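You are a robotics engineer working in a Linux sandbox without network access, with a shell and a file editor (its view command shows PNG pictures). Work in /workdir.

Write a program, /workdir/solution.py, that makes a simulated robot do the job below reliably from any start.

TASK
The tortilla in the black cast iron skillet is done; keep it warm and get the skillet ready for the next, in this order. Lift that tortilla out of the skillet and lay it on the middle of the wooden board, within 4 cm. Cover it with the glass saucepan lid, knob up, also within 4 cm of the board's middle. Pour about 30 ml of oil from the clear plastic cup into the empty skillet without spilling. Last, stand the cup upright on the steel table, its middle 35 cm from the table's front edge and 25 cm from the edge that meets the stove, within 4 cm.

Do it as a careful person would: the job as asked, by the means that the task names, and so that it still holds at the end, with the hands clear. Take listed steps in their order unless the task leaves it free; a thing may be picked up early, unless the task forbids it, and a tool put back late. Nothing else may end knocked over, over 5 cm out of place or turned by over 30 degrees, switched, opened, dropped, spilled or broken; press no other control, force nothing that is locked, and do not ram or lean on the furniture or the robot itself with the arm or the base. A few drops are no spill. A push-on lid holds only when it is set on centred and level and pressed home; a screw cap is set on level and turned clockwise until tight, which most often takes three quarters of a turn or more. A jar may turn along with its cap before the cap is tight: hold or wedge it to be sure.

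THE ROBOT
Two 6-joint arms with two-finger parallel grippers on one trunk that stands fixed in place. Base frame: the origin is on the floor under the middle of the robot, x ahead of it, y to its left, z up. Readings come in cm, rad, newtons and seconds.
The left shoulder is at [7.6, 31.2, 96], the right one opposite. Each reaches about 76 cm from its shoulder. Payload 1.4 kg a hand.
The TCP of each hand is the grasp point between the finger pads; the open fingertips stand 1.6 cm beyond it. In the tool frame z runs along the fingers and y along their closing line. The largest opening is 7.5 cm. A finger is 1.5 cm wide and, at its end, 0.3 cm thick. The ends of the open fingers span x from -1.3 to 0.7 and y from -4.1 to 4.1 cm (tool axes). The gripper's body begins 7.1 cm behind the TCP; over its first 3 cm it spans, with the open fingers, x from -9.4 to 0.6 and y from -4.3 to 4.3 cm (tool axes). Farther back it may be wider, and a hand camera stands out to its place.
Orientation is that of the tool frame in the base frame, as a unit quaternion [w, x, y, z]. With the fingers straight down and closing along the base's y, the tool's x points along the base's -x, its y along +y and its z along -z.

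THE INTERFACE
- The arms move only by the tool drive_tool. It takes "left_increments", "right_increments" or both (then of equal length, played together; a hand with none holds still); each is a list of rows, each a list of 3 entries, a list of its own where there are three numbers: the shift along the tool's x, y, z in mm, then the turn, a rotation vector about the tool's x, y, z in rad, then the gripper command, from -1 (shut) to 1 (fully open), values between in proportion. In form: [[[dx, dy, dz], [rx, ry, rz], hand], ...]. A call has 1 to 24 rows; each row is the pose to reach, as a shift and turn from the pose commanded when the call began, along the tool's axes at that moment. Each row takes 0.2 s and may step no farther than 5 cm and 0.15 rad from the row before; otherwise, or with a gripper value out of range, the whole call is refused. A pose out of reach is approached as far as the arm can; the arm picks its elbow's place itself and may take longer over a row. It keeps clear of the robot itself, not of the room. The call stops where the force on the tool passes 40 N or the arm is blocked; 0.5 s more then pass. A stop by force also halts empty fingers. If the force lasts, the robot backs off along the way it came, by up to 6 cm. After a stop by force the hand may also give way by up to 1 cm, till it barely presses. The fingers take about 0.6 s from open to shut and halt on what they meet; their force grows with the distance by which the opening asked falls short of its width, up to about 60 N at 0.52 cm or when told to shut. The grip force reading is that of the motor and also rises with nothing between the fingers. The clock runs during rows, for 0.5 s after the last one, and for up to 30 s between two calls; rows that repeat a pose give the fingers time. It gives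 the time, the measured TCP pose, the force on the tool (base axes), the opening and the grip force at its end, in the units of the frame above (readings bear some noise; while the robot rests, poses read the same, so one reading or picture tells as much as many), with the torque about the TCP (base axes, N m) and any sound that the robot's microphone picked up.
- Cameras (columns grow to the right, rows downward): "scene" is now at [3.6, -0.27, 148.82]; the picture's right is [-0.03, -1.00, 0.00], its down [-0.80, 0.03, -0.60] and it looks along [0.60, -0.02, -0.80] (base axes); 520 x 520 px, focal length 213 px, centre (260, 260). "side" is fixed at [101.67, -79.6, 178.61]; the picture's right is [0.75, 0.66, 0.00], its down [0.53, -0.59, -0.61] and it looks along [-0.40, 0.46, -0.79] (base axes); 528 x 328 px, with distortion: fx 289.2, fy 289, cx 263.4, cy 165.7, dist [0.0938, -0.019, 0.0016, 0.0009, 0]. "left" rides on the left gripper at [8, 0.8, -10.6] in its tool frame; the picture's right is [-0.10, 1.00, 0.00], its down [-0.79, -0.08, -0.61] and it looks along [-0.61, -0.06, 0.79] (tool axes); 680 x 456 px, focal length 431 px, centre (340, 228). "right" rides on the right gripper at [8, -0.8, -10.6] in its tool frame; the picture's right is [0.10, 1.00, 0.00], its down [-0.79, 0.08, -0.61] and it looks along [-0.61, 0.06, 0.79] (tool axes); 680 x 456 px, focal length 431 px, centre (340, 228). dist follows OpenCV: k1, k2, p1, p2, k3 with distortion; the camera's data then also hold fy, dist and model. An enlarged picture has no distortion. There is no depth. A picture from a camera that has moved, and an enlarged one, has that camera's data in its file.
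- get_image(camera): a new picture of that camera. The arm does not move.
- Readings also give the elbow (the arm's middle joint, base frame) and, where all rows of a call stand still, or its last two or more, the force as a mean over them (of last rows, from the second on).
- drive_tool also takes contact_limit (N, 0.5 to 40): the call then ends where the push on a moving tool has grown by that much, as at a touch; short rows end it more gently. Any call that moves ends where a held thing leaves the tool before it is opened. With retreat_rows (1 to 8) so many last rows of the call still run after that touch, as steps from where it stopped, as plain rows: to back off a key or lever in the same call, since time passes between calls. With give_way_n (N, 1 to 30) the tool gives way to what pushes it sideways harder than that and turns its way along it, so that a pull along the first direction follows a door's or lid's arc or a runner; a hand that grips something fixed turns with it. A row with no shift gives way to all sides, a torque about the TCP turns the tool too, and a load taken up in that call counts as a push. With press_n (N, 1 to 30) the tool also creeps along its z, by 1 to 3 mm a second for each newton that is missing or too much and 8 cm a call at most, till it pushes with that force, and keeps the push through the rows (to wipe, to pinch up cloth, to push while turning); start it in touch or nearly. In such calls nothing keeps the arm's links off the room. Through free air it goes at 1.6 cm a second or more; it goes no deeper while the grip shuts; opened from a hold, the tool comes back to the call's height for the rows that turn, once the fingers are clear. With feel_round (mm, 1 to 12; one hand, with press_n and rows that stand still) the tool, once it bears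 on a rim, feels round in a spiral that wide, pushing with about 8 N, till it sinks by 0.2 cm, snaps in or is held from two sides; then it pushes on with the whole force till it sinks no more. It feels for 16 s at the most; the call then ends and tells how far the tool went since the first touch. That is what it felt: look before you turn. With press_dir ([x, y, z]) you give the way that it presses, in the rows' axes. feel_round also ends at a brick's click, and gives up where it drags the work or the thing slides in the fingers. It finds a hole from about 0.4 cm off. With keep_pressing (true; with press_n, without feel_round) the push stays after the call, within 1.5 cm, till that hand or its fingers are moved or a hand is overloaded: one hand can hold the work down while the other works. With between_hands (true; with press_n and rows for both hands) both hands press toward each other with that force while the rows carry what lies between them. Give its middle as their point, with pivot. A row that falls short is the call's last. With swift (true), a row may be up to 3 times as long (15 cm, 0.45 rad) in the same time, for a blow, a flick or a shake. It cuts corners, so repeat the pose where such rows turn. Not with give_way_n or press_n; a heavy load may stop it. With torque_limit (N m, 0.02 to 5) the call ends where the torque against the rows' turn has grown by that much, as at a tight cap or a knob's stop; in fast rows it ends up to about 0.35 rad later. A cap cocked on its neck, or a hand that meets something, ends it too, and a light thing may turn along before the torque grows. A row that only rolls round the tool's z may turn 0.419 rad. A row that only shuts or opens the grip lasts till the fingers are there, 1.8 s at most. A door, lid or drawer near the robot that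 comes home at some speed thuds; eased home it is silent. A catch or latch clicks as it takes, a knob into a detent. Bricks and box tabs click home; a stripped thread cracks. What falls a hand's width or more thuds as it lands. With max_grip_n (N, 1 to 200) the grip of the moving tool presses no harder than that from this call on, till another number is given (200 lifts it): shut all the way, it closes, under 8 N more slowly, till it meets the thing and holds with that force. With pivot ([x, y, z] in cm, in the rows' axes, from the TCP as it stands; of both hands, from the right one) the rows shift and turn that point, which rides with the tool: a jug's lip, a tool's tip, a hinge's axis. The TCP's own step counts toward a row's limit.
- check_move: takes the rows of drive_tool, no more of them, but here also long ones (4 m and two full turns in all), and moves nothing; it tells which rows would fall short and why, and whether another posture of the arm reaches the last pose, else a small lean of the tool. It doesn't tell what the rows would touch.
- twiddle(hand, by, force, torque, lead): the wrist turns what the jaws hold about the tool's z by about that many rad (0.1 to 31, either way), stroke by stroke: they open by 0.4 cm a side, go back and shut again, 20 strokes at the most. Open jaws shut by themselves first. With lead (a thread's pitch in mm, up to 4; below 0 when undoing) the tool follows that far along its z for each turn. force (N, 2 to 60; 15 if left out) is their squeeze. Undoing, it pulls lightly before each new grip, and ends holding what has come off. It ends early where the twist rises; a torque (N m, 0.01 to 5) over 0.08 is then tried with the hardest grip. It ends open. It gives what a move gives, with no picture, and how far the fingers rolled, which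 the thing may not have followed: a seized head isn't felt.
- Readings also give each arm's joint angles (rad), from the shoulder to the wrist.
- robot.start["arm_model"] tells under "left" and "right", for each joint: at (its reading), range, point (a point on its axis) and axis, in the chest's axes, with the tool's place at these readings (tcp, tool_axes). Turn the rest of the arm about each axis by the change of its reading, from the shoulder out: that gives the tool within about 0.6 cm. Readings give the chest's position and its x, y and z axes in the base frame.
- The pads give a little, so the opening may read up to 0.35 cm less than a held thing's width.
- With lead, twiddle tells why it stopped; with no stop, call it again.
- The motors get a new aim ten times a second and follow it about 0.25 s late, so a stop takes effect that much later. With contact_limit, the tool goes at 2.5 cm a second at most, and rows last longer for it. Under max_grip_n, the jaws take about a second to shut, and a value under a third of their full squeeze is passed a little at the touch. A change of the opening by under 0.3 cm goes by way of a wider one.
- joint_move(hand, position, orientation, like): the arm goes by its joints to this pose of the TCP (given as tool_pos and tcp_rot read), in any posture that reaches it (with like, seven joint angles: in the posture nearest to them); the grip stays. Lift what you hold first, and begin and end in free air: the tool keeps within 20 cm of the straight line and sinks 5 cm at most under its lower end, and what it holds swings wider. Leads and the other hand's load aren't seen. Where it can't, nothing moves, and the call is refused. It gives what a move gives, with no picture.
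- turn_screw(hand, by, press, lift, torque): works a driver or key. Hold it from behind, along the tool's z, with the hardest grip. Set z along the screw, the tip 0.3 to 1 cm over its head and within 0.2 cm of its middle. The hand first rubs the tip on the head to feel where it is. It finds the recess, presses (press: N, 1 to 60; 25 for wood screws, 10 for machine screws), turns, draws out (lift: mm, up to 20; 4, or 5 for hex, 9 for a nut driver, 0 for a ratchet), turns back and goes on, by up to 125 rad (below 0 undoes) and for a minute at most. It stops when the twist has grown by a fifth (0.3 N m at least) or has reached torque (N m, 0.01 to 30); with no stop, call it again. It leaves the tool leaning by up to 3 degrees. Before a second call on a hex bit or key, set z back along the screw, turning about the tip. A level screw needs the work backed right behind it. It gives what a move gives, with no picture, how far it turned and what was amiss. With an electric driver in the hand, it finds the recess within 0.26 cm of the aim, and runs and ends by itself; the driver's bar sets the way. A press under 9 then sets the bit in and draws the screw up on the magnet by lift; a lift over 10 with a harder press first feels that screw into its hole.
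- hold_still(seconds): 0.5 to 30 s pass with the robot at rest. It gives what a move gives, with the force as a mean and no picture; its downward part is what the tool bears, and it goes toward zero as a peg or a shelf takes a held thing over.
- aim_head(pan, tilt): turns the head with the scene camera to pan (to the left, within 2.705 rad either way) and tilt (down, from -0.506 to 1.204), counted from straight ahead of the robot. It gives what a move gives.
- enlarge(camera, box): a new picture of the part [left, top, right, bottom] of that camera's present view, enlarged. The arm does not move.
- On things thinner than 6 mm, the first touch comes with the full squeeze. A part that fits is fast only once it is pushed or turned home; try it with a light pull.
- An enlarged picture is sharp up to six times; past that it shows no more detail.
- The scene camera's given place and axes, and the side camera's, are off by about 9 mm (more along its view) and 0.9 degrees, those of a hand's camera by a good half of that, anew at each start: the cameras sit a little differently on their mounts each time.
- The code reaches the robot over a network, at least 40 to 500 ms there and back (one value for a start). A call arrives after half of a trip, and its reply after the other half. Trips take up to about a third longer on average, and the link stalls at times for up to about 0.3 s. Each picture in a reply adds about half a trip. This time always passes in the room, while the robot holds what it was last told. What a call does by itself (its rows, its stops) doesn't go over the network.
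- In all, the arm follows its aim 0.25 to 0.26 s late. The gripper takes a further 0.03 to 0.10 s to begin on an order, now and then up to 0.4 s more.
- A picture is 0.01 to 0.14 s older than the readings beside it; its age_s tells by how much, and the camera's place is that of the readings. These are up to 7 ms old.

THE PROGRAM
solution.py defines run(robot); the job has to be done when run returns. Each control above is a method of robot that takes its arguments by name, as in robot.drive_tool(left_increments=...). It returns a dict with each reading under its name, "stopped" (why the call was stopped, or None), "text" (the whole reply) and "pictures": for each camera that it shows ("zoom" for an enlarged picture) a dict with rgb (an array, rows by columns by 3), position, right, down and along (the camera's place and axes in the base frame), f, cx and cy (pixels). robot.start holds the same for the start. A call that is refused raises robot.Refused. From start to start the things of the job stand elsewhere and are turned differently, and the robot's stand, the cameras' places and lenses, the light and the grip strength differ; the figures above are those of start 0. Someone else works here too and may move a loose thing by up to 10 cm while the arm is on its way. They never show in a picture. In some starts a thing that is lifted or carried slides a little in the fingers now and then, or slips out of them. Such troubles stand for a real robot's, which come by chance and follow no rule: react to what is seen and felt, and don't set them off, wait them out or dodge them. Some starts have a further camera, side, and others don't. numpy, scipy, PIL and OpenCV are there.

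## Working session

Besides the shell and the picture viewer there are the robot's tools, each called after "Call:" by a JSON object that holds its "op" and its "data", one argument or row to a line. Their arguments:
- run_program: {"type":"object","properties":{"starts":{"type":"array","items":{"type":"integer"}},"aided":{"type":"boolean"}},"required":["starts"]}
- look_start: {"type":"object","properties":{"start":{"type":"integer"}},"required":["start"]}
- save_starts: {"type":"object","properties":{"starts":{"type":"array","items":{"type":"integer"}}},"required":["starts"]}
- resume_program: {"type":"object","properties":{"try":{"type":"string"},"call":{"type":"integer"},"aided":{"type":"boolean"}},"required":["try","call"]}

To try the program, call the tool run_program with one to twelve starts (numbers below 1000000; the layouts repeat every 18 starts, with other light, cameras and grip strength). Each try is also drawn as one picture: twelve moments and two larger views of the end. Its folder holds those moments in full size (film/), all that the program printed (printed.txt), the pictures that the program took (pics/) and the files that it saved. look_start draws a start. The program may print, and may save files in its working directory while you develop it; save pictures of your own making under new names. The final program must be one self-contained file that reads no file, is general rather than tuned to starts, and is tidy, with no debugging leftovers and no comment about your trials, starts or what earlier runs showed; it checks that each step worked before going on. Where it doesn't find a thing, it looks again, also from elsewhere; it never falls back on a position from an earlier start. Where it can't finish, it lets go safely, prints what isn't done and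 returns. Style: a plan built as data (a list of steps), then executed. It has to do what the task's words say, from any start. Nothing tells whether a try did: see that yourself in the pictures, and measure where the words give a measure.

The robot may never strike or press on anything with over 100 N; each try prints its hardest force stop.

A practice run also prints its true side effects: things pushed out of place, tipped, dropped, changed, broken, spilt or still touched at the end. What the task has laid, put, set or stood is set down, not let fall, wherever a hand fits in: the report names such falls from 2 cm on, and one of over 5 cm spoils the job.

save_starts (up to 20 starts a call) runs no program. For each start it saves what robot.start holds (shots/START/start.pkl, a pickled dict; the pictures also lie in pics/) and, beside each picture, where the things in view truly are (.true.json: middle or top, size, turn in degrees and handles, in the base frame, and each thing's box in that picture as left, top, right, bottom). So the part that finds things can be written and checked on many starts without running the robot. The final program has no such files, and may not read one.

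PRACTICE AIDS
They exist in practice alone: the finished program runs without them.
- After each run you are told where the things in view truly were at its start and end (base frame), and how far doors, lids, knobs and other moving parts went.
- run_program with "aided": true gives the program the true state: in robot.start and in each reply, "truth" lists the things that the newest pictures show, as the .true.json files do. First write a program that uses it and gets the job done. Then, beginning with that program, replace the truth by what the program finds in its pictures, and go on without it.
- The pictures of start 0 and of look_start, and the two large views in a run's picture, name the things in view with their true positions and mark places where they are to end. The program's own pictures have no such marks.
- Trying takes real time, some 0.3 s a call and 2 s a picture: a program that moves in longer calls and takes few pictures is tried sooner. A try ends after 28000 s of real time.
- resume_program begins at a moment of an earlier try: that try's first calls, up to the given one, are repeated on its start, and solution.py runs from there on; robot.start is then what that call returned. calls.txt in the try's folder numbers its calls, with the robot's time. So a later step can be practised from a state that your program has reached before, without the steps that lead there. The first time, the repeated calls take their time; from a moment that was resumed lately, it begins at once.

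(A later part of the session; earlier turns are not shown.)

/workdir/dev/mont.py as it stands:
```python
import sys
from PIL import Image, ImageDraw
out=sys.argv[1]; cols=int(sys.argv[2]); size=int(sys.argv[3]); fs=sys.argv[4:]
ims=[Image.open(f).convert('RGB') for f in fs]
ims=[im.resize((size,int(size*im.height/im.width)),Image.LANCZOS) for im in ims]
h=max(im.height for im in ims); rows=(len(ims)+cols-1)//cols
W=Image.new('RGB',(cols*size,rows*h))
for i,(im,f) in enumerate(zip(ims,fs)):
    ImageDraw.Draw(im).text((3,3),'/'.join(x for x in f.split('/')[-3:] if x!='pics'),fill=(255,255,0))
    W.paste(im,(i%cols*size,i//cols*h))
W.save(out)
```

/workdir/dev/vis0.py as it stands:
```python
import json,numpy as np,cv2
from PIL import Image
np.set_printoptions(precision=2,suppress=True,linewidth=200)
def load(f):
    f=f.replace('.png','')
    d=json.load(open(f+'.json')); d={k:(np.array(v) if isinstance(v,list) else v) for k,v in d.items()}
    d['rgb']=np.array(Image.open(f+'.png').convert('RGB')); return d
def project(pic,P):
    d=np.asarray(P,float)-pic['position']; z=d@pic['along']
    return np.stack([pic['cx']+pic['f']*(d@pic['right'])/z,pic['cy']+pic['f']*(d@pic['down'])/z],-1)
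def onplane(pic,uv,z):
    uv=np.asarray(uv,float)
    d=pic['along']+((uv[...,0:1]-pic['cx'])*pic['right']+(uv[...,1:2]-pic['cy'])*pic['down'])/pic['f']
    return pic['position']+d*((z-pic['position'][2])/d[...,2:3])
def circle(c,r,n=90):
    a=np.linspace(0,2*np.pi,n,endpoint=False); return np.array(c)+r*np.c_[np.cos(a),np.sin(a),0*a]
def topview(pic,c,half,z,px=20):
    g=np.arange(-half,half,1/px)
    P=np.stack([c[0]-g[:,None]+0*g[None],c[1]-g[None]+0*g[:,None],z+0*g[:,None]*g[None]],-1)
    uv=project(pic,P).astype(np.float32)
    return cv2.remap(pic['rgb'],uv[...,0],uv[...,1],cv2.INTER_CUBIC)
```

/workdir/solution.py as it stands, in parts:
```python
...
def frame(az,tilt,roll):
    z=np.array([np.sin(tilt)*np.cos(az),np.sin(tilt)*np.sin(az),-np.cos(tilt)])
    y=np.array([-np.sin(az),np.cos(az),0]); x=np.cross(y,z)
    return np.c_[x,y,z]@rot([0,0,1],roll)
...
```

View /workdir/pics/a.png

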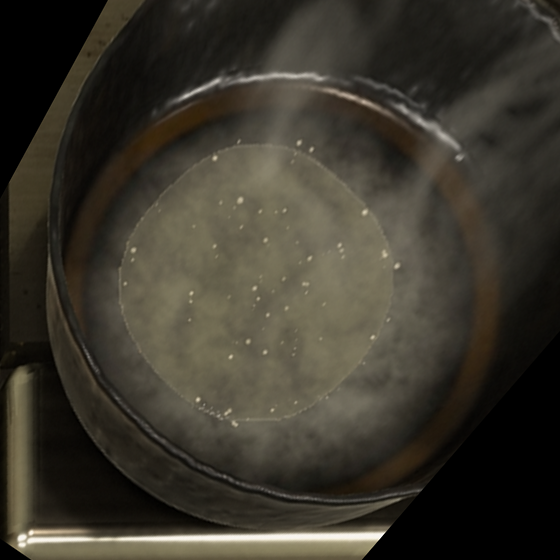

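```bash
mkdir -p /workdir/src; cd /workdir/src; cat > 10_geometry.py <<'E'
import cv2
import numpy as np
from scipy.ndimage import gaussian_filter
from scipy.optimize import least_squares, minimize
from scipy.spatial.transform import Rotation

UP = np.array([0.0, 0.0, 1.0])
rad = np.radians


class Trouble(Exception):
    """A step did not work out."""


# ---------------------------------------------------------------- geometry

def unit(v):
    v = np.asarray(v, float)
    return v / np.linalg.norm(v)


def at(xy, z):
    return np.array([xy[0], xy[1], z], float)


def apart(a, b):
    """Distance between two points, seen from above."""
    return float(np.hypot(a[0] - b[0], a[1] - b[1]))


def heading(azimuth):
    return np.array([np.cos(azimuth), np.sin(azimuth), 0.0])


def turn(axis, angle):
    return Rotation.from_rotvec(unit(axis) * angle).as_matrix()


def rotvec(matrix):
    return Rotation.from_matrix(matrix).as_rotvec()


def from_rotvec(vector):
    return Rotation.from_rotvec(vector).as_matrix()


def leaning(azimuth, lean):
    """Tool axes with a level closing line and the fingers `lean` off the vertical, toward `azimuth`."""
    z = np.sin(lean) * heading(azimuth) - np.cos(lean) * UP
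    y = heading(azimuth + np.pi / 2)
    return np.column_stack([np.cross(y, z), y, z])


E
cat > 20_arm.py <<'E'
# ---------------------------------------------------------------- the arms

class Chain:
    """Forward and inverse kinematics of one arm."""

    ELBOW_STRAIGHT = 0.25

    def __init__(self, model, chest):
        self.joints = [i for i, axis in enumerate(model["axis"]) if np.linalg.norm(axis) > 0.5]
        self.zero = np.array(model["at"])[self.joints]
        self.low, self.high = np.array(model["range"])[self.joints].T
        self.low[2] = self.ELBOW_STRAIGHT
        self.points = np.array(model["point"])[self.joints] + chest
        self.axes = np.array([unit(model["axis"][i]) for i in self.joints])
        self.tcp = np.array(model["tcp"]) + chest
        self.tool = Rotation.from_matrix(np.array(model["tool_axes"]).T).as_matrix()
        self.foot = self.points[0]

    def forward(self, angles):
        R, t, points, axes = np.eye(3), np.zeros(3), [], []
        steps = from_rotvec(self.axes * (angles - self.zero)[:, None])
        for point, axis, step in zip(self.points, self.axes, steps):
            points.append(R @ point + t)
            axes.append(R @ axis)
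            t = t + R @ (point - step @ point)
            R = R @ step
        return R @ self.tcp + t, R @ self.tool, np.array(points), np.array(axes)

    def solve(self, p, R):
        """Joint angles for a pose, or None if it is out of reach."""
        angles = np.array([self.axes[0, 2] * self.azimuth(p), 0.7, 1.2, 0.6, 1.57, 0.0])
        for _ in range(20):
            tcp, tool, points, axes = self.forward(angles)
            miss = np.r_[p - tcp, 20 * rotvec(R @ tool.T)]
            if np.linalg.norm(miss) < 0.05:
                return angles
            J = np.vstack([np.cross(axes, tcp - points).T, 20 * axes.T])
            step = J.T @ np.linalg.solve(J @ J.T + 0.3 * np.eye(6), miss)
            angles = np.clip(angles + step * min(1.0, 0.5 / np.abs(step).max()), self.low, self.high)
        return None

    def reaches(self, p, R, bend=0.5):
        """Whether the pose leaves the elbow bent by `bend` and the other joints off their ends."""
        angles = self.solve(p, R)
        if angles is None or angles[2] < self.ELBOW_STRAIGHT + bend:
            return False
        return bool(np.all(np.minimum(angles - self.low, self.high - angles) > 0.1))

    def azimuth(self, p):
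        return float(np.arctan2(p[1] - self.foot[1], p[0] - self.foot[0]))


class Arm:
    """One arm, driven in the base frame. `aim` is the pose that it has last been told."""

    def __init__(self, link, hand):
        self.link, self.hand = link, hand
        self.chain = Chain(link.robot.start["arm_model"][hand], np.array(link.state["chest position"]))
        self.aim = self.pose()
        self.grip = 1.0

    def reading(self, name):
        return self.link.state[f"{self.hand}_{name}"]

    def pose(self):
        w, x, y, z = self.reading("tcp_rot")
        return np.array(self.reading("tool_pos")), Rotation.from_quat([x, y, z, w]).as_matrix()

    def gap(self):
        return self.reading("finger_gap")

    def follow(self, poses, **options):
        """Runs through the poses, one a row. Returns why it stopped early, or None."""
        for first in range(0, len(poses), 24):
            part = poses[first:first + 24]
            p0, R0 = self.aim
            rows = [[(10 * R0.T @ (p - p0)).tolist(), rotvec(R0.T @ R).tolist(), self.grip] for p, R in part]
            reply = self.link.call("drive_tool", **{f"{self.hand}_increments": rows}, **options)
            short = "out of reach" in reply["text"]
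            self.aim = self.pose() if reply["stopped"] or short else part[-1]
            if reply["stopped"] or short:
                return reply["stopped"] or "out of reach"
        return None

    def sweep(self, p, R, pace):
        """Poses from the aim to (p, R), swinging round the arm's foot and easing in and out."""
        foot, (p0, R0) = self.chain.foot, self.aim
        a0, a1 = self.chain.azimuth(p0), self.chain.azimuth(p)
        r0, r1 = apart(p0, foot), apart(p, foot)
        own = turn(UP, -a0) @ R0
        twist = rotvec(turn(UP, -a1) @ R @ own.T)
        length = np.linalg.norm([r1 - r0, (a1 - a0) * max(r0, r1), p[2] - p0[2]])
        angle = np.linalg.norm(twist) + abs(a1 - a0)
        count = max(2, int(np.ceil(1.6 * max(length / 4.5, angle / 0.14) / pace)))
        poses = []
        for s in (1 - np.cos(np.pi * np.arange(1, count + 1) / count)) / 2:
            a = a0 + s * (a1 - a0)
            place = at(foot + (r0 + s * (r1 - r0)) * heading(a), p0[2] + s * (p[2] - p0[2]))
            poses.append((place, turn(UP, a) @ from_rotvec(s * twist) @ own))
        return poses

    def move(self, p, R=None, pace=1.0, **options):
        return self.follow(self.sweep(np.asarray(p, float), self.aim[1] if R is None else R, pace), **options)

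    def settle(self, p, R, within=0.3, rounds=4):
        """Leads the aim on until the soft joints have brought the tool itself to (p, R)."""
        for _ in range(rounds):
            here, axes = self.pose()
            twist = rotvec(R @ axes.T)
            if np.linalg.norm(p - here) < within and np.linalg.norm(twist) < rad(1.5):
                break
            if self.move(self.aim[0] + p - here, from_rotvec(0.7 * twist) @ self.aim[1], pace=0.5):
                break

    def fingers(self, opening, **options):
        """Opens to `opening` cm; 0 shuts with a full squeeze."""
        self.grip = float(np.clip(opening / 3.75 - 1, -1, 1))
        return self.follow([self.aim] * 4, **options)


E
cat > ../dev/collect.py <<'E'
import json
np.set_printoptions(precision=2,suppress=True,linewidth=200)
class Link:
    def __init__(s,robot): s.robot=robot; s.state=robot.start; s.T={}; s.note(robot.start)
    def note(s,r):
        for t in r.get('truth') or []: s.T[t['name']]=t
    def call(s,name,**kw):
        r=getattr(s.robot,name)(**kw); s.note(r)
        if 'left_tool_pos' in r: s.state=r
        if r['stopped'] or 'out of reach' in r['text']: print('!!',r['stopped'],[l for l in r['text'].split('\n') if 'reach' in l])
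        return r
def run(robot):
    L=Link(robot); A={h:Arm(L,h) for h in ('left','right')}; out={}
    sc=robot.start['pictures']['scene']; f=sc['f']; eye=np.array([4,0,149.])
    def keep(name,pic):
        cv2.imwrite(name+'.png',pic['rgb'][...,::-1])
        d={k:(v.tolist() if hasattr(v,'tolist') else v) for k,v in pic.items() if k!='rgb'}
        d['T']={k:L.T[k] for k in ('tortilla','wooden board','saucepan lid','deli cup','cast iron skillet','middle drawer') if k in L.T}
        d['poses']={h:[x.tolist() for x in A[h].pose()] for h in A}
        json.dump(d,open(name+'.json','w'))
    def zoom(name,P,r):
        d=np.array(P)-eye; L.call('aim_head',pan=float(np.arctan2(d[1],d[0])),tilt=float(min(1.2,np.arctan2(-d[2],np.hypot(*d[:2])))))
        w=int(min(260,f*r/np.linalg.norm(d)))
        keep(name,L.call('enlarge',camera='scene',box=[260-w,260-w,260+w,260+w])['pictures']['zoom'])
    def park(a):
        sg=1 if a.hand=='left' else -1
        p,R=a.pose()
        if p[2]<100: a.move(at(p,102))
        a.move(at(a.chain.foot+27*heading(sg*0.9),105),leaning(sg*0.9,rad(20)))
    def lean_for(a,p,az,lo=5):
        for t in range(lo,75,2):
            if a.chain.reaches(p,leaning(az,rad(t))): return leaning(az,rad(t))
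    for a in A.values(): park(a)
    zoom('wide',[55,-12,90],70)
    C=lambda n: np.array(L.T[n]['centre'])
    zoom('mid',[62,-12,90],36)
    zoom('board',C('wooden board'),27); zoom('pan',C('tortilla'),24); zoom('lid',C('saucepan lid'),18); zoom('cup',C('deli cup'),12)
    for h,dy in (('right',-4),('left',10)):
        a=A[h]; p=at(C('wooden board')+[-4,dy,0],97); az=a.chain.azimuth(p); R=lean_for(a,p+6*UP,az)
        a.grip=-1.; a.move(p+6*UP,R); a.move(p,R); print(h,'tip',p,a.pose()[0])
        zoom('tip_'+h,a.pose()[0],8); keep('tiphand_'+h,L.call('get_image',camera=h)['pictures'][h])
        a.grip=1.; a.move(p+6*UP,R)
        if h=='right':
            c=C('deli cup'); az=a.chain.azimuth(c); p=at(c-12*heading(az),105); R=lean_for(a,p,az,35)
            a.move(p,R); keep('cuphand',L.call('get_image',camera=h)['pictures'][h]); print('cup',C('deli cup'),c)
        else:
            c=C('saucepan lid'); az=a.chain.azimuth(c); R=leaning(az,rad(48))
            a.move(at(c-6*heading(az),105),R); a.move(at(c-6*heading(az),100),R)
            keep('lidhand',L.call('get_image',camera=h)['pictures'][h]); zoom('lidhover',c,18); print('lid',C('saucepan lid'),c)
        park(a)
E
cat 10_geometry.py 20_arm.py ../dev/collect.py > ../solution.py; cd ../dev; python3 - <<'E'
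import pickle,time
exec(open('../solution.py').read())
s=pickle.load(open('../shots/0/start.pkl','rb'))
for h,sg in (('left',1),('right',-1)):
    c=Chain(s['arm_model'][h],np.array(s['chest position']))
    t=time.time(); print(c.solve(at(c.foot+27*heading(sg*0.9),105),leaning(sg*0.9,rad(20))),time.time()-t)
    t=time.time(); print(c.solve(at(c.foot+87*heading(sg*0.9),105),leaning(sg*0.9,rad(20))),time.time()-t)
    print(c.solve(at(c.foot+26*heading(0),100),leaning(0,rad(48))))
E
```

```text
[-0.9  -0.13  1.66  1.26  1.57 -0.  ] 0.001828908920288086
None 0.006557941436767578
[ 0.   -0.65  2.37  0.59  1.57  0.  ]
[-0.9  -0.13  1.66  1.26  1.57 -0.  ] 0.001583099365234375
None 0.005601167678833008
[ 0.   -0.65  2.37  0.59  1.57 -0.  ]
```

Call:
{"op": "run_program", "data": {
  "starts": [21,22,23,24,26,27,32,37],
  "aided": true
}}

```text
start 21: the program ran to its end; ended at 59 s after 37 calls; force stops 0; side effects: none; picture: runs/010_start21/film.png
truly, at the start (base frame, cm): tortilla middle [63.7, -53.2, 90.6], its own corners [[56.7, -53.9, 90.6], [64.4, -60.1, 90.6], [70.7, -52.6, 90.6], [63.0, -46.3, 90.6]], 100% lying open; board top [44.0, -18.0, 92.2], turned -90.0 degrees; saucepan lid middle [51.0, 17.0, 92.9], turned 7.0 degrees; deli cup middle [73.6, -27.7, 93.8], turned -179.0 degrees; cast iron skillet middle [57.1, -53.6, 93.4], turned -173.0 degrees; steel table top [70.0, 38.1, 90.0], turned -90.0 degrees; middle drawer middle [46.9, 38.2, 75.4], slid to 0.0 (shut 0.0, open 38.0); hot plate knob middle [48.2, -54.0, 80.0], turned to 180.0 degrees (shut 0.0, open 180.0); cooler handle middle [60.7, 49.5, 100.0], turned to 112.0 degrees (shut 112.0, open 0.0); wooden board middle [44.0, -18.0, 91.1], turned -90.0 degrees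; offset spatula middle [42.0, 64.9, 91.4], turned -90.0 degrees; cooler lid middle [70.3, 49.5, 107.8], turned to -0.0 degrees (shut 0.0, open 108.0); beach cooler middle [70.5, 49.5, 98.2], turned -90.0 degrees
truly, at the end (base frame, cm): tortilla middle [63.7, -53.2, 90.6], its own corners [[56.7, -53.9, 90.6], [64.4, -60.1, 90.6], [70.7, -52.6, 90.6], [63.0, -46.3, 90.6]], 100% lying open; board top [44.0, -18.0, 92.2], turned -90.0 degrees; saucepan lid middle [56.5, 21.6, 92.9], turned 5.0 degrees; deli cup middle [73.6, -27.7, 93.8], turned -179.0 degrees; cast iron skillet middle [57.1, -53.6, 93.4], turned -173.0 degrees; steel table top [70.0, 38.1, 90.0], turned -90.0 degrees; offset spatula middle [42.0, 64.9, 91.4], turned -90.0 degrees; hot plate knob middle [48.2, -54.0, 80.0], turned to 180.0 degrees (shut 0.0, open 180.0); cooler handle middle [60.7, 49.5, 100.0], turned to 112.0 degrees (shut 112.0, open 0.0); middle drawer middle [46.9, 38.2, 75.4], slid to 0.0 (shut 0.0, open 38.0); wooden board middle [44.0, -18.0, 91.1], turned -90.0 degrees
truly, parts that move: middle drawer slides from 0 (shut) to 380 (open) mm: 0 at the start, 0 to 0 on the way, 0 at the end; hot plate knob turns from 0 (shut) to 180 (open) degrees: 180 at the start, 180 to 180 on the way, 180 at the end; cooler handle turns from 112 (shut) to 0 (open) degrees: 112 at the start, 112 to 112 on the way, 112 at the end; cooler lid turns from 0 (shut) to 108 (open) degrees: -0 at the start, -0 to -0 on the way, -0 at the end; right drawer slides from 0 (shut) to 380 (open) mm: 0 at the start, 0 to 0 on the way, 0 at the end; press lever turns from 0 (shut) to 183 (open) degrees: 183 at the start, 183 to 183 on the way, 183 at the end
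right tip [ 40. -22.  97.] [ 39.94 -22.07  96.82]
cup [ 73.6 -27.7  93.8] [ 73.6 -27.7  93.8]
left tip [40. -8. 97.] [40.08 -8.16 96.38]
lid [56.5 21.6 92.9] [51.  17.  92.9]

start 22: the program ran to its end; ended at 55 s after 36 calls; force stops 0; side effects: none; picture: runs/010_start22/film.png
truly, at the start (base frame, cm): tortilla middle [57.8, -50.6, 90.6], its own corners [[61.6, -56.5, 90.6], [63.6, -46.8, 90.6], [53.9, -44.6, 90.6], [51.9, -54.4, 90.6]], 100% lying open; board top [42.3, -16.4, 92.2], turned -80.0 degrees; saucepan lid middle [42.7, 22.6, 92.9], turned -170.0 degrees; deli cup middle [73.6, -23.5, 93.8], turned 88.0 degrees; cast iron skillet middle [61.1, -56.2, 93.4], turned -56.0 degrees; steel table top [70.0, 38.1, 90.0], turned -90.0 degrees; middle drawer middle [46.9, 38.2, 75.4], slid to 0.0 (shut 0.0, open 38.0); hot plate knob middle [48.2, -54.0, 80.0], turned to 180.0 degrees (shut 0.0, open 180.0); cooler handle middle [60.7, 49.5, 100.0], turned to 112.0 degrees (shut 112.0, open 0.0); wooden board middle [42.3, -16.4, 91.1], turned -80.0 degrees; offset spatula middle [42.0, 64.9, 91.4], turned -90.0 degrees; cooler lid middle [70.3, 49.5, 107.8], turned to -0.0 degrees (shut 0.0, open 108.0)
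truly, at the end (base frame, cm): tortilla middle [57.8, -50.6, 90.6], its own corners [[61.6, -56.5, 90.6], [63.6, -46.8, 90.6], [53.9, -44.6, 90.6], [51.9, -54.4, 90.6]], 100% lying open; board top [42.3, -16.4, 92.2], turned -80.0 degrees; saucepan lid middle [42.7, 22.6, 92.9], turned -170.0 degrees; deli cup middle [73.6, -23.5, 93.8], turned 88.0 degrees; cast iron skillet middle [61.1, -56.2, 93.4], turned -56.0 degrees; steel table top [70.0, 38.1, 90.0], turned -90.0 degrees; offset spatula middle [42.0, 64.9, 91.4], turned -90.0 degrees; hot plate knob middle [48.2, -54.0, 80.0], turned to 180.0 degrees (shut 0.0, open 180.0); cooler handle middle [60.7, 49.5, 100.0], turned to 112.0 degrees (shut 112.0, open 0.0); middle drawer middle [46.9, 38.2, 75.4], slid to 0.0 (shut 0.0, open 38.0); wooden board middle [42.3, -16.4, 91.1], turned -80.0 degrees
truly, parts that move: middle drawer slides from 0 (shut) to 380 (open) mm: 0 at the start, 0 to 0 on the way, 0 at the end; hot plate knob turns from 0 (shut) to 180 (open) degrees: 180 at the start, 180 to 180 on the way, 180 at the end; cooler handle turns from 112 (shut) to 0 (open) degrees: 112 at the start, 112 to 112 on the way, 112 at the end; cooler lid turns from 0 (shut) to 108 (open) degrees: -0 at the start, -0 to -0 on the way, -0 at the end; right drawer slides from 0 (shut) to 380 (open) mm: 0 at the start, 0 to 0 on the way, 0 at the end; press lever turns from 0 (shut) to 183 (open) degrees: 183 at the start, 183 to 183 on the way, 183 at the end
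right tip [ 38.3 -20.4  97. ] [ 38.25 -20.34  96.62]
cup [ 73.6 -23.5  93.8] [ 73.6 -23.5  93.8]
left tip [38.3 -6.4 97. ] [38.29 -6.54 96.38]
lid [42.7 22.6 92.9] [42.7 22.6 92.9]

start 23: the program ran to its end; ended at 60 s after 39 calls; force stops 0; side effects: none; picture: runs/010_start23/film.png
truly, at the start (base frame, cm): tortilla middle [59.0, -47.4, 90.6], its own corners [[64.2, -52.1, 90.6], [63.6, -42.2, 90.6], [53.7, -42.6, 90.6], [54.3, -52.6, 90.6]], 100% lying open; board top [49.0, -13.0, 92.2], turned -90.0 degrees; saucepan lid middle [47.5, 28.4, 92.9], turned 131.0 degrees; deli cup middle [72.7, -14.9, 93.8], turned -94.0 degrees; cast iron skillet middle [63.7, -51.9, 93.4], turned -41.0 degrees; wooden board middle [49.0, -13.0, 91.1], turned -90.0 degrees; middle drawer middle [51.9, 43.2, 75.4], slid to 0.0 (shut 0.0, open 38.0); right drawer middle [51.9, -4.1, 75.4], slid to 0.0 (shut 0.0, open 38.0); hot plate knob middle [53.2, -49.0, 80.0], turned to 180.0 degrees (shut 0.0, open 180.0); cooler handle middle [65.7, 54.5, 100.0], turned to 112.0 degrees (shut 112.0, open 0.0)
truly, at the end (base frame, cm): tortilla middle [59.0, -47.4, 90.6], its own corners [[64.2, -52.1, 90.6], [63.6, -42.2, 90.6], [53.7, -42.6, 90.6], [54.3, -52.6, 90.6]], 100% lying open; board top [49.0, -13.0, 92.2], turned -90.0 degrees; saucepan lid middle [47.5, 28.4, 92.9], turned 131.0 degrees; deli cup middle [72.7, -14.9, 93.8], turned -94.0 degrees; cast iron skillet middle [63.7, -51.9, 93.4], turned -41.0 degrees; offset spatula middle [47.0, 69.9, 91.4], turned -90.0 degrees; hot plate knob middle [53.2, -49.0, 80.0], turned to 180.0 degrees (shut 0.0, open 180.0); middle drawer middle [51.9, 43.2, 75.4], slid to 0.0 (shut 0.0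, open 38.0); cooler handle middle [65.7, 54.5, 100.0], turned to 112.0 degrees (shut 112.0, open 0.0)
truly, parts that move: middle drawer slides from 0 (shut) to 380 (open) mm: 0 at the start, 0 to 0 on the way, 0 at the end; right drawer slides from 0 (shut) to 380 (open) mm: 0 at the start, 0 to 0 on the way, 0 at the end; hot plate knob turns from 0 (shut) to 180 (open) degrees: 180 at the start, 180 to 180 on the way, 180 at the end; cooler handle turns from 112 (shut) to 0 (open) degrees: 112 at the start, 112 to 112 on the way, 112 at the end; press lever turns from 0 (shut) to 183 (open) degrees: 183 at the start, 183 to 183 on the way, 183 at the end; cooler lid turns from 0 (shut) to 108 (open) degrees: -0 at the start, -0 to -0 on the way, -0 at the end
right tip [ 45. -17.  97.] [ 45.03 -16.99  96.68]
cup [ 72.7 -14.9  93.8] [ 72.7 -14.9  93.8]
left tip [45. -3. 97.] [45.06 -3.17 96.59]
lid [47.5 28.4 92.9] [47.5 28.4 92.9]

start 24: the program ran to its end; ended at 68 s after 37 calls; force stops 0; side effects: none; picture: runs/010_start24/film.png
truly, at the start (base frame, cm): tortilla middle [64.2, -40.0, 90.6], its own corners [[71.3, -39.9, 90.6], [64.1, -33.1, 90.6], [57.2, -40.2, 90.6], [64.4, -47.0, 90.6]], 100% lying open; board top [44.0, -8.0, 92.2], turned -90.0 degrees; saucepan lid middle [51.1, 27.5, 92.9], turned -93.0 degrees; deli cup middle [74.2, -20.5, 93.8], turned -9.0 degrees; cast iron skillet middle [70.8, -40.1, 93.4], turned 2.0 degrees; hot plate knob middle [48.2, -44.0, 80.0], turned to 180.0 degrees (shut 0.0, open 180.0); wooden board middle [44.0, -8.0, 91.1], turned -90.0 degrees; middle drawer middle [46.9, 48.2, 75.4], slid to 0.0 (shut 0.0, open 38.0); cooler handle middle [60.7, 59.5, 100.0], turned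 to 112.0 degrees (shut 112.0, open 0.0); offset spatula middle [42.0, 74.9, 91.4], turned -90.0 degrees; right drawer middle [46.9, 0.9, 75.4], slid to 0.0 (shut 0.0, open 38.0)
truly, at the end (base frame, cm): tortilla middle [64.2, -40.0, 90.6], its own corners [[71.3, -39.9, 90.6], [64.1, -33.1, 90.6], [57.2, -40.2, 90.6], [64.4, -47.0, 90.6]], 100% lying open; board top [44.0, -8.0, 92.2], turned -90.0 degrees; saucepan lid middle [51.1, 27.5, 92.9], turned -93.0 degrees; deli cup middle [74.2, -20.5, 93.8], turned -9.0 degrees; cast iron skillet middle [70.8, -40.1, 93.4], turned 2.0 degrees; middle drawer middle [46.9, 48.2, 75.4], slid to 0.0 (shut 0.0, open 38.0); hot plate knob middle [48.2, -44.0, 80.0], turned to 180.0 degrees (shut 0.0, open 180.0); cooler handle middle [60.7, 59.5, 100.0], turned to 112.0 degrees (shut 112.0, open 0.0); offset spatula middle [42.0, 74.9, 91.4], turned -90.0 degrees
truly, parts that move: hot plate knob turns from 0 (shut) to 180 (open) degrees: 180 at the start, 180 to 180 on the way, 180 at the end; middle drawer slides from 0 (shut) to 380 (open) mm: 0 at the start, 0 to 0 on the way, 0 at the end; cooler handle turns from 112 (shut) to 0 (open) degrees: 112 at the start, 112 to 112 on the way, 112 at the end; right drawer slides from 0 (shut) to 380 (open) mm: 0 at the start, 0 to 0 on the way, 0 at the end; press lever turns from 0 (shut) to 183 (open) degrees: 183 at the start, 183 to 183 on the way, 183 at the end; cooler lid turns from 0 (shut) to 108 (open) degrees: -0 at the start, -0 to -0 on the way, -0 at the end
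!! None ['right hand out of reach, approached as far as the arm can: row 5 (row 5: joint 4 at its end (1 is at the shoulder); short by 1.0 cm and 0.0 rad)']
right tip [ 40. -12.  97.] [ 40.16 -12.1   97.05]
cup [ 74.2 -20.5  93.8] [ 74.2 -20.5  93.8]
left tip [40.  2. 97.] [39.95  1.96 96.49]
lid [51.1 27.5 92.9] [51.1 27.5 92.9]

start 26: the program ran to its end; ended at 65 s after 38 calls; force stops 0; side effects: none; picture: runs/010_start26/film.png
truly, at the start (base frame, cm): tortilla middle [64.4, -49.0, 90.6], its own corners [[62.3, -55.7, 90.6], [71.0, -51.2, 90.6], [66.6, -42.3, 90.6], [57.8, -46.9, 90.6]], 100% lying open; board top [49.0, -13.0, 92.2], turned -90.0 degrees; saucepan lid middle [54.1, 21.3, 92.9], turned -30.0 degrees; deli cup middle [75.0, -23.5, 93.8], turned -14.0 degrees; cast iron skillet middle [62.2, -55.2, 93.4], turned -107.0 degrees; steel table top [75.0, 43.1, 90.0], turned -90.0 degrees; wooden board middle [49.0, -13.0, 91.1], turned -90.0 degrees; middle drawer middle [51.9, 43.2, 75.4], slid to 0.0 (shut 0.0, open 38.0); right drawer middle [51.9, -4.1, 75.4], slid to 0.0 (shut 0.0, open 38.0); hot plate knob middle [53.2, -49.0, 80.0], turned to 180.0 degrees (shut 0.0, open 180.0); cooler handle middle [65.7, 54.5, 100.0], turned to 112.0 degrees (shut 112.0, open 0.0)
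truly, at the end (base frame, cm): tortilla middle [64.4, -49.0, 90.6], its own corners [[62.3, -55.7, 90.6], [71.0, -51.2, 90.6], [66.6, -42.3, 90.6], [57.8, -46.9, 90.6]], 100% lying open; board top [49.0, -13.0, 92.2], turned -90.0 degrees; saucepan lid middle [54.1, 21.3, 92.9], turned -30.0 degrees; deli cup middle [75.0, -23.5, 93.8], turned -14.0 degrees; cast iron skillet middle [62.2, -55.2, 93.4], turned -107.0 degrees; steel table top [75.0, 43.1, 90.0], turned -90.0 degrees; offset spatula middle [47.0, 69.9, 91.4], turned -90.0 degrees; hot plate knob middle [53.2, -49.0, 80.0], turned to 180.0 degrees (shut 0.0, open 180.0); middle drawer middle [51.9, 43.2, 75.4], slid to 0.0 (shut 0.0, open 38.0); cooler handle middle [65.7, 54.5, 100.0], turned to 112.0 degrees (shut 112.0, open 0.0)
truly, parts that move: middle drawer slides from 0 (shut) to 380 (open) mm: 0 at the start, 0 to 0 on the way, 0 at the end; right drawer slides from 0 (shut) to 380 (open) mm: 0 at the start, 0 to 0 on the way, 0 at the end; hot plate knob turns from 0 (shut) to 180 (open) degrees: 180 at the start, 180 to 180 on the way, 180 at the end; cooler handle turns from 112 (shut) to 0 (open) degrees: 112 at the start, 112 to 112 on the way, 112 at the end; press lever turns from 0 (shut) to 183 (open) degrees: 183 at the start, 183 to 183 on the way, 183 at the end; cooler lid turns from 0 (shut) to 108 (open) degrees: -0 at the start, -0 to -0 on the way, -0 at the end
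right tip [ 45. -17.  97.] [ 45.1  -17.06  96.71]
cup [ 75.  -23.5  93.8] [ 75.  -23.5  93.8]
left tip [45. -3. 97.] [45.16 -2.95 96.55]
lid [54.1 21.3 92.9] [54.1 21.3 92.9]

start 27: the program ran to its end; ended at 55 s after 36 calls; force stops 0; side effects: none; picture: runs/010_start27/film.png
truly, at the start (base frame, cm): tortilla middle [57.9, -53.5, 90.6], its own corners [[57.7, -60.5, 90.6], [64.8, -53.6, 90.6], [58.0, -46.4, 90.6], [50.9, -53.3, 90.6]], 100% lying open; board top [41.3, -16.1, 92.2], turned 88.0 degrees; saucepan lid middle [44.3, 23.2, 92.9], turned -43.0 degrees; deli cup middle [71.8, -30.2, 93.8], turned 104.0 degrees; cast iron skillet middle [57.5, -60.0, 93.4], turned -90.0 degrees; middle drawer middle [46.9, 38.2, 75.4], slid to 0.0 (shut 0.0, open 38.0); hot plate knob middle [48.2, -54.0, 80.0], turned to 180.0 degrees (shut 0.0, open 180.0); cooler handle middle [60.7, 49.5, 100.0], turned to 112.0 degrees (shut 112.0, open 0.0); wooden board middle [41.3, -16.1, 91.1], turned 88.0 degrees; offset spatula middle [42.0, 64.9, 91.4], turned -90.0 degrees; cooler lid middle [70.3, 49.5, 107.8], turned to -0.0 degrees (shut 0.0, open 108.0); beach cooler middle [70.5, 49.5, 98.2], turned -90.0 degrees
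truly, at the end (base frame, cm): tortilla middle [57.9, -53.5, 90.6], its own corners [[57.7, -60.5, 90.6], [64.8, -53.6, 90.6], [58.0, -46.4, 90.6], [50.9, -53.3, 90.6]], 100% lying open; board top [41.3, -16.1, 92.2], turned 88.0 degrees; saucepan lid middle [44.3, 23.2, 92.9], turned -43.0 degrees; deli cup middle [71.8, -30.2, 93.8], turned 104.0 degrees; cast iron skillet middle [57.5, -60.0, 93.4], turned -90.0 degrees; offset spatula middle [42.0, 64.9, 91.4], turned -90.0 degrees; hot plate knob middle [48.2, -54.0, 80.0], turned to 180.0 degrees (shut 0.0, open 180.0); cooler handle middle [60.7, 49.5, 100.0], turned to 112.0 degrees (shut 112.0, open 0.0); middle drawer middle [46.9, 38.2, 75.4], slid to 0.0 (shut 0.0, open 38.0); wooden board middle [41.3, -16.1, 91.1], turned 88.0 degrees
truly, parts that move: middle drawer slides from 0 (shut) to 380 (open) mm: 0 at the start, 0 to 0 on the way, 0 at the end; hot plate knob turns from 0 (shut) to 180 (open) degrees: 180 at the start, 180 to 180 on the way, 180 at the end; cooler handle turns from 112 (shut) to 0 (open) degrees: 112 at the start, 112 to 112 on the way, 112 at the end; cooler lid turns from 0 (shut) to 108 (open) degrees: -0 at the start, -0 to -0 on the way, -0 at the end; right drawer slides from 0 (shut) to 380 (open) mm: 0 at the start, 0 to 0 on the way, 0 at the end; press lever turns from 0 (shut) to 183 (open) degrees: 183 at the start, 183 to 183 on the way, 183 at the end
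right tip [ 37.3 -20.1  97. ] [ 37.33 -20.06  96.68]
cup [ 71.8 -30.2  93.8] [ 71.8 -30.2  93.8]
left tip [37.3 -6.1 97. ] [37.4  -5.91 96.5 ]
lid [44.3 23.2 92.9] [44.3 23.2 92.9]

start 32: the program ran to its end; ended at 52 s after 36 calls; force stops 0; side effects: none; picture: runs/010_start32/film.png
truly, at the start (base frame, cm): tortilla middle [54.7, -51.6, 90.6], its own corners [[59.5, -56.7, 90.6], [59.8, -46.9, 90.6], [49.9, -46.4, 90.6], [49.6, -56.3, 90.6]], 100% lying open; board top [44.0, -18.0, 92.2], turned -90.0 degrees; saucepan lid middle [43.9, 17.2, 92.9], turned -92.0 degrees; deli cup middle [76.9, -29.7, 93.8], turned -17.0 degrees; cast iron skillet middle [59.0, -56.6, 93.4], turned -46.0 degrees; steel table top [70.0, 38.1, 90.0], turned -90.0 degrees; middle drawer middle [46.9, 38.2, 75.4], slid to 0.0 (shut 0.0, open 38.0); hot plate knob middle [48.2, -54.0, 80.0], turned to 180.0 degrees (shut 0.0, open 180.0); cooler handle middle [60.7, 49.5, 100.0], turned to 112.0 degrees (shut 112.0, open 0.0); wooden board middle [44.0, -18.0, 91.1], turned -90.0 degrees; offset spatula middle [42.0, 64.9, 91.4], turned -90.0 degrees; cooler lid middle [70.3, 49.5, 107.8], turned to -0.0 degrees (shut 0.0, open 108.0)
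truly, at the end (base frame, cm): tortilla middle [54.7, -51.6, 90.6], its own corners [[59.5, -56.7, 90.6], [59.8, -46.9, 90.6], [49.9, -46.4, 90.6], [49.6, -56.3, 90.6]], 100% lying open; board top [44.0, -18.0, 92.2], turned -90.0 degrees; saucepan lid middle [43.9, 17.2, 92.9], turned -92.0 degrees; deli cup middle [76.9, -29.7, 93.8], turned -17.0 degrees; cast iron skillet middle [59.0, -56.6, 93.4], turned -46.0 degrees; steel table top [70.0, 38.1, 90.0], turned -90.0 degrees; offset spatula middle [42.0, 64.9, 91.4], turned -90.0 degrees; hot plate knob middle [48.2, -54.0, 80.0], turned to 180.0 degrees (shut 0.0, open 180.0); cooler handle middle [60.7, 49.5, 100.0], turned to 112.0 degrees (shut 112.0, open 0.0); middle drawer middle [46.9, 38.2, 75.4], slid to 0.0 (shut 0.0, open 38.0); wooden board middle [44.0, -18.0, 91.1], turned -90.0 degrees
truly, parts that move: middle drawer slides from 0 (shut) to 380 (open) mm: 0 at the start, 0 to 0 on the way, 0 at the end; hot plate knob turns from 0 (shut) to 180 (open) degrees: 180 at the start, 180 to 180 on the way, 180 at the end; cooler handle turns from 112 (shut) to 0 (open) degrees: 112 at the start, 112 to 112 on the way, 112 at the end; cooler lid turns from 0 (shut) to 108 (open) degrees: -0 at the start, -0 to -0 on the way, -0 at the end; right drawer slides from 0 (shut) to 380 (open) mm: 0 at the start, 0 to 0 on the way, 0 at the end; press lever turns from 0 (shut) to 183 (open) degrees: 183 at the start, 183 to 183 on the way, 183 at the end
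right tip [ 40. -22.  97.] [ 40.07 -22.01  96.76]
cup [ 76.9 -29.7  93.8] [ 76.9 -29.7  93.8]
left tip [40. -8. 97.] [39.99 -7.97 96.55]
lid [43.9 17.2 92.9] [43.9 17.2 92.9]

start 37: the program ran to its end; ended at 59 s after 38 calls; force stops 0; side effects: none; picture: runs/010_start37/film.png
truly, at the start (base frame, cm): tortilla middle [62.6, -41.2, 90.6], its own corners [[58.1, -46.5, 90.6], [67.9, -45.6, 90.6], [67.2, -35.8, 90.6], [57.3, -36.6, 90.6]], 100% lying open; board top [44.0, -8.0, 92.2], turned -90.0 degrees; saucepan lid middle [37.8, 25.0, 92.9], turned 76.0 degrees; deli cup middle [64.7, -4.2, 93.8], turned -100.0 degrees; cast iron skillet middle [58.2, -46.0, 93.4], turned -129.0 degrees; hot plate knob middle [48.2, -44.0, 80.0], turned to 180.0 degrees (shut 0.0, open 180.0); wooden board middle [44.0, -8.0, 91.1], turned -90.0 degrees; middle drawer middle [46.9, 48.2, 75.4], slid to 0.0 (shut 0.0, open 38.0); cooler handle middle [60.7, 59.5, 100.0], turned to 112.0 degrees (shut 112.0, open 0.0); offset spatula middle [42.0, 74.9, 91.4], turned -90.0 degrees; right drawer middle [46.9, 0.9, 75.4], slid to 0.0 (shut 0.0, open 38.0)
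truly, at the end (base frame, cm): tortilla middle [62.6, -41.2, 90.6], its own corners [[58.1, -46.5, 90.6], [67.9, -45.6, 90.6], [67.2, -35.8, 90.6], [57.3, -36.6, 90.6]], 100% lying open; board top [44.0, -8.0, 92.2], turned -90.0 degrees; saucepan lid middle [37.8, 25.0, 92.9], turned 76.0 degrees; deli cup middle [64.7, -4.2, 93.8], turned -100.0 degrees; cast iron skillet middle [58.2, -46.0, 93.4], turned -129.0 degrees; hot plate knob middle [48.2, -44.0, 80.0], turned to 180.0 degrees (shut 0.0, open 180.0); offset spatula middle [42.0, 74.9, 91.4], turned -90.0 degrees; middle drawer middle [46.9, 48.2, 75.4], slid to 0.0 (shut 0.0, open 38.0); cooler handle middle [60.7, 59.5, 100.0], turned to 112.0 degrees (shut 112.0, open 0.0)
truly, parts that move: hot plate knob turns from 0 (shut) to 180 (open) degrees: 180 at the start, 180 to 180 on the way, 180 at the end; middle drawer slides from 0 (shut) to 380 (open) mm: 0 at the start, 0 to 0 on the way, 0 at the end; cooler handle turns from 112 (shut) to 0 (open) degrees: 112 at the start, 112 to 112 on the way, 112 at the end; right drawer slides from 0 (shut) to 380 (open) mm: 0 at the start, 0 to 0 on the way, 0 at the end
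!! None ['right hand out of reach, approached as far as the arm can: row 5 (row 5: joint 4 at its end (1 is at the shoulder); short by 0.7 cm and 0.0 rad)']
right tip [ 40. -12.  97.] [ 40.18 -12.11  96.97]
cup [64.7 -4.2 93.8] [64.7 -4.2 93.8]
left tip [40.  2. 97.] [39.98  2.04 96.67]
lid [37.8 25.  92.9] [37.8 25.  92.9]
```

```bash
cd /workdir
python3 dev/mont.py pics/a.png 4 400 runs/010_start21/{wide,mid,tip_right,tip_left,lidhover,lidhand,cuphand,tiphand_right}.png runs/010_start26/{wide,mid,tip_right,tip_left,lidhover,lidhand,cuphand,tiphand_left}.png
```

```text
(no output)
```

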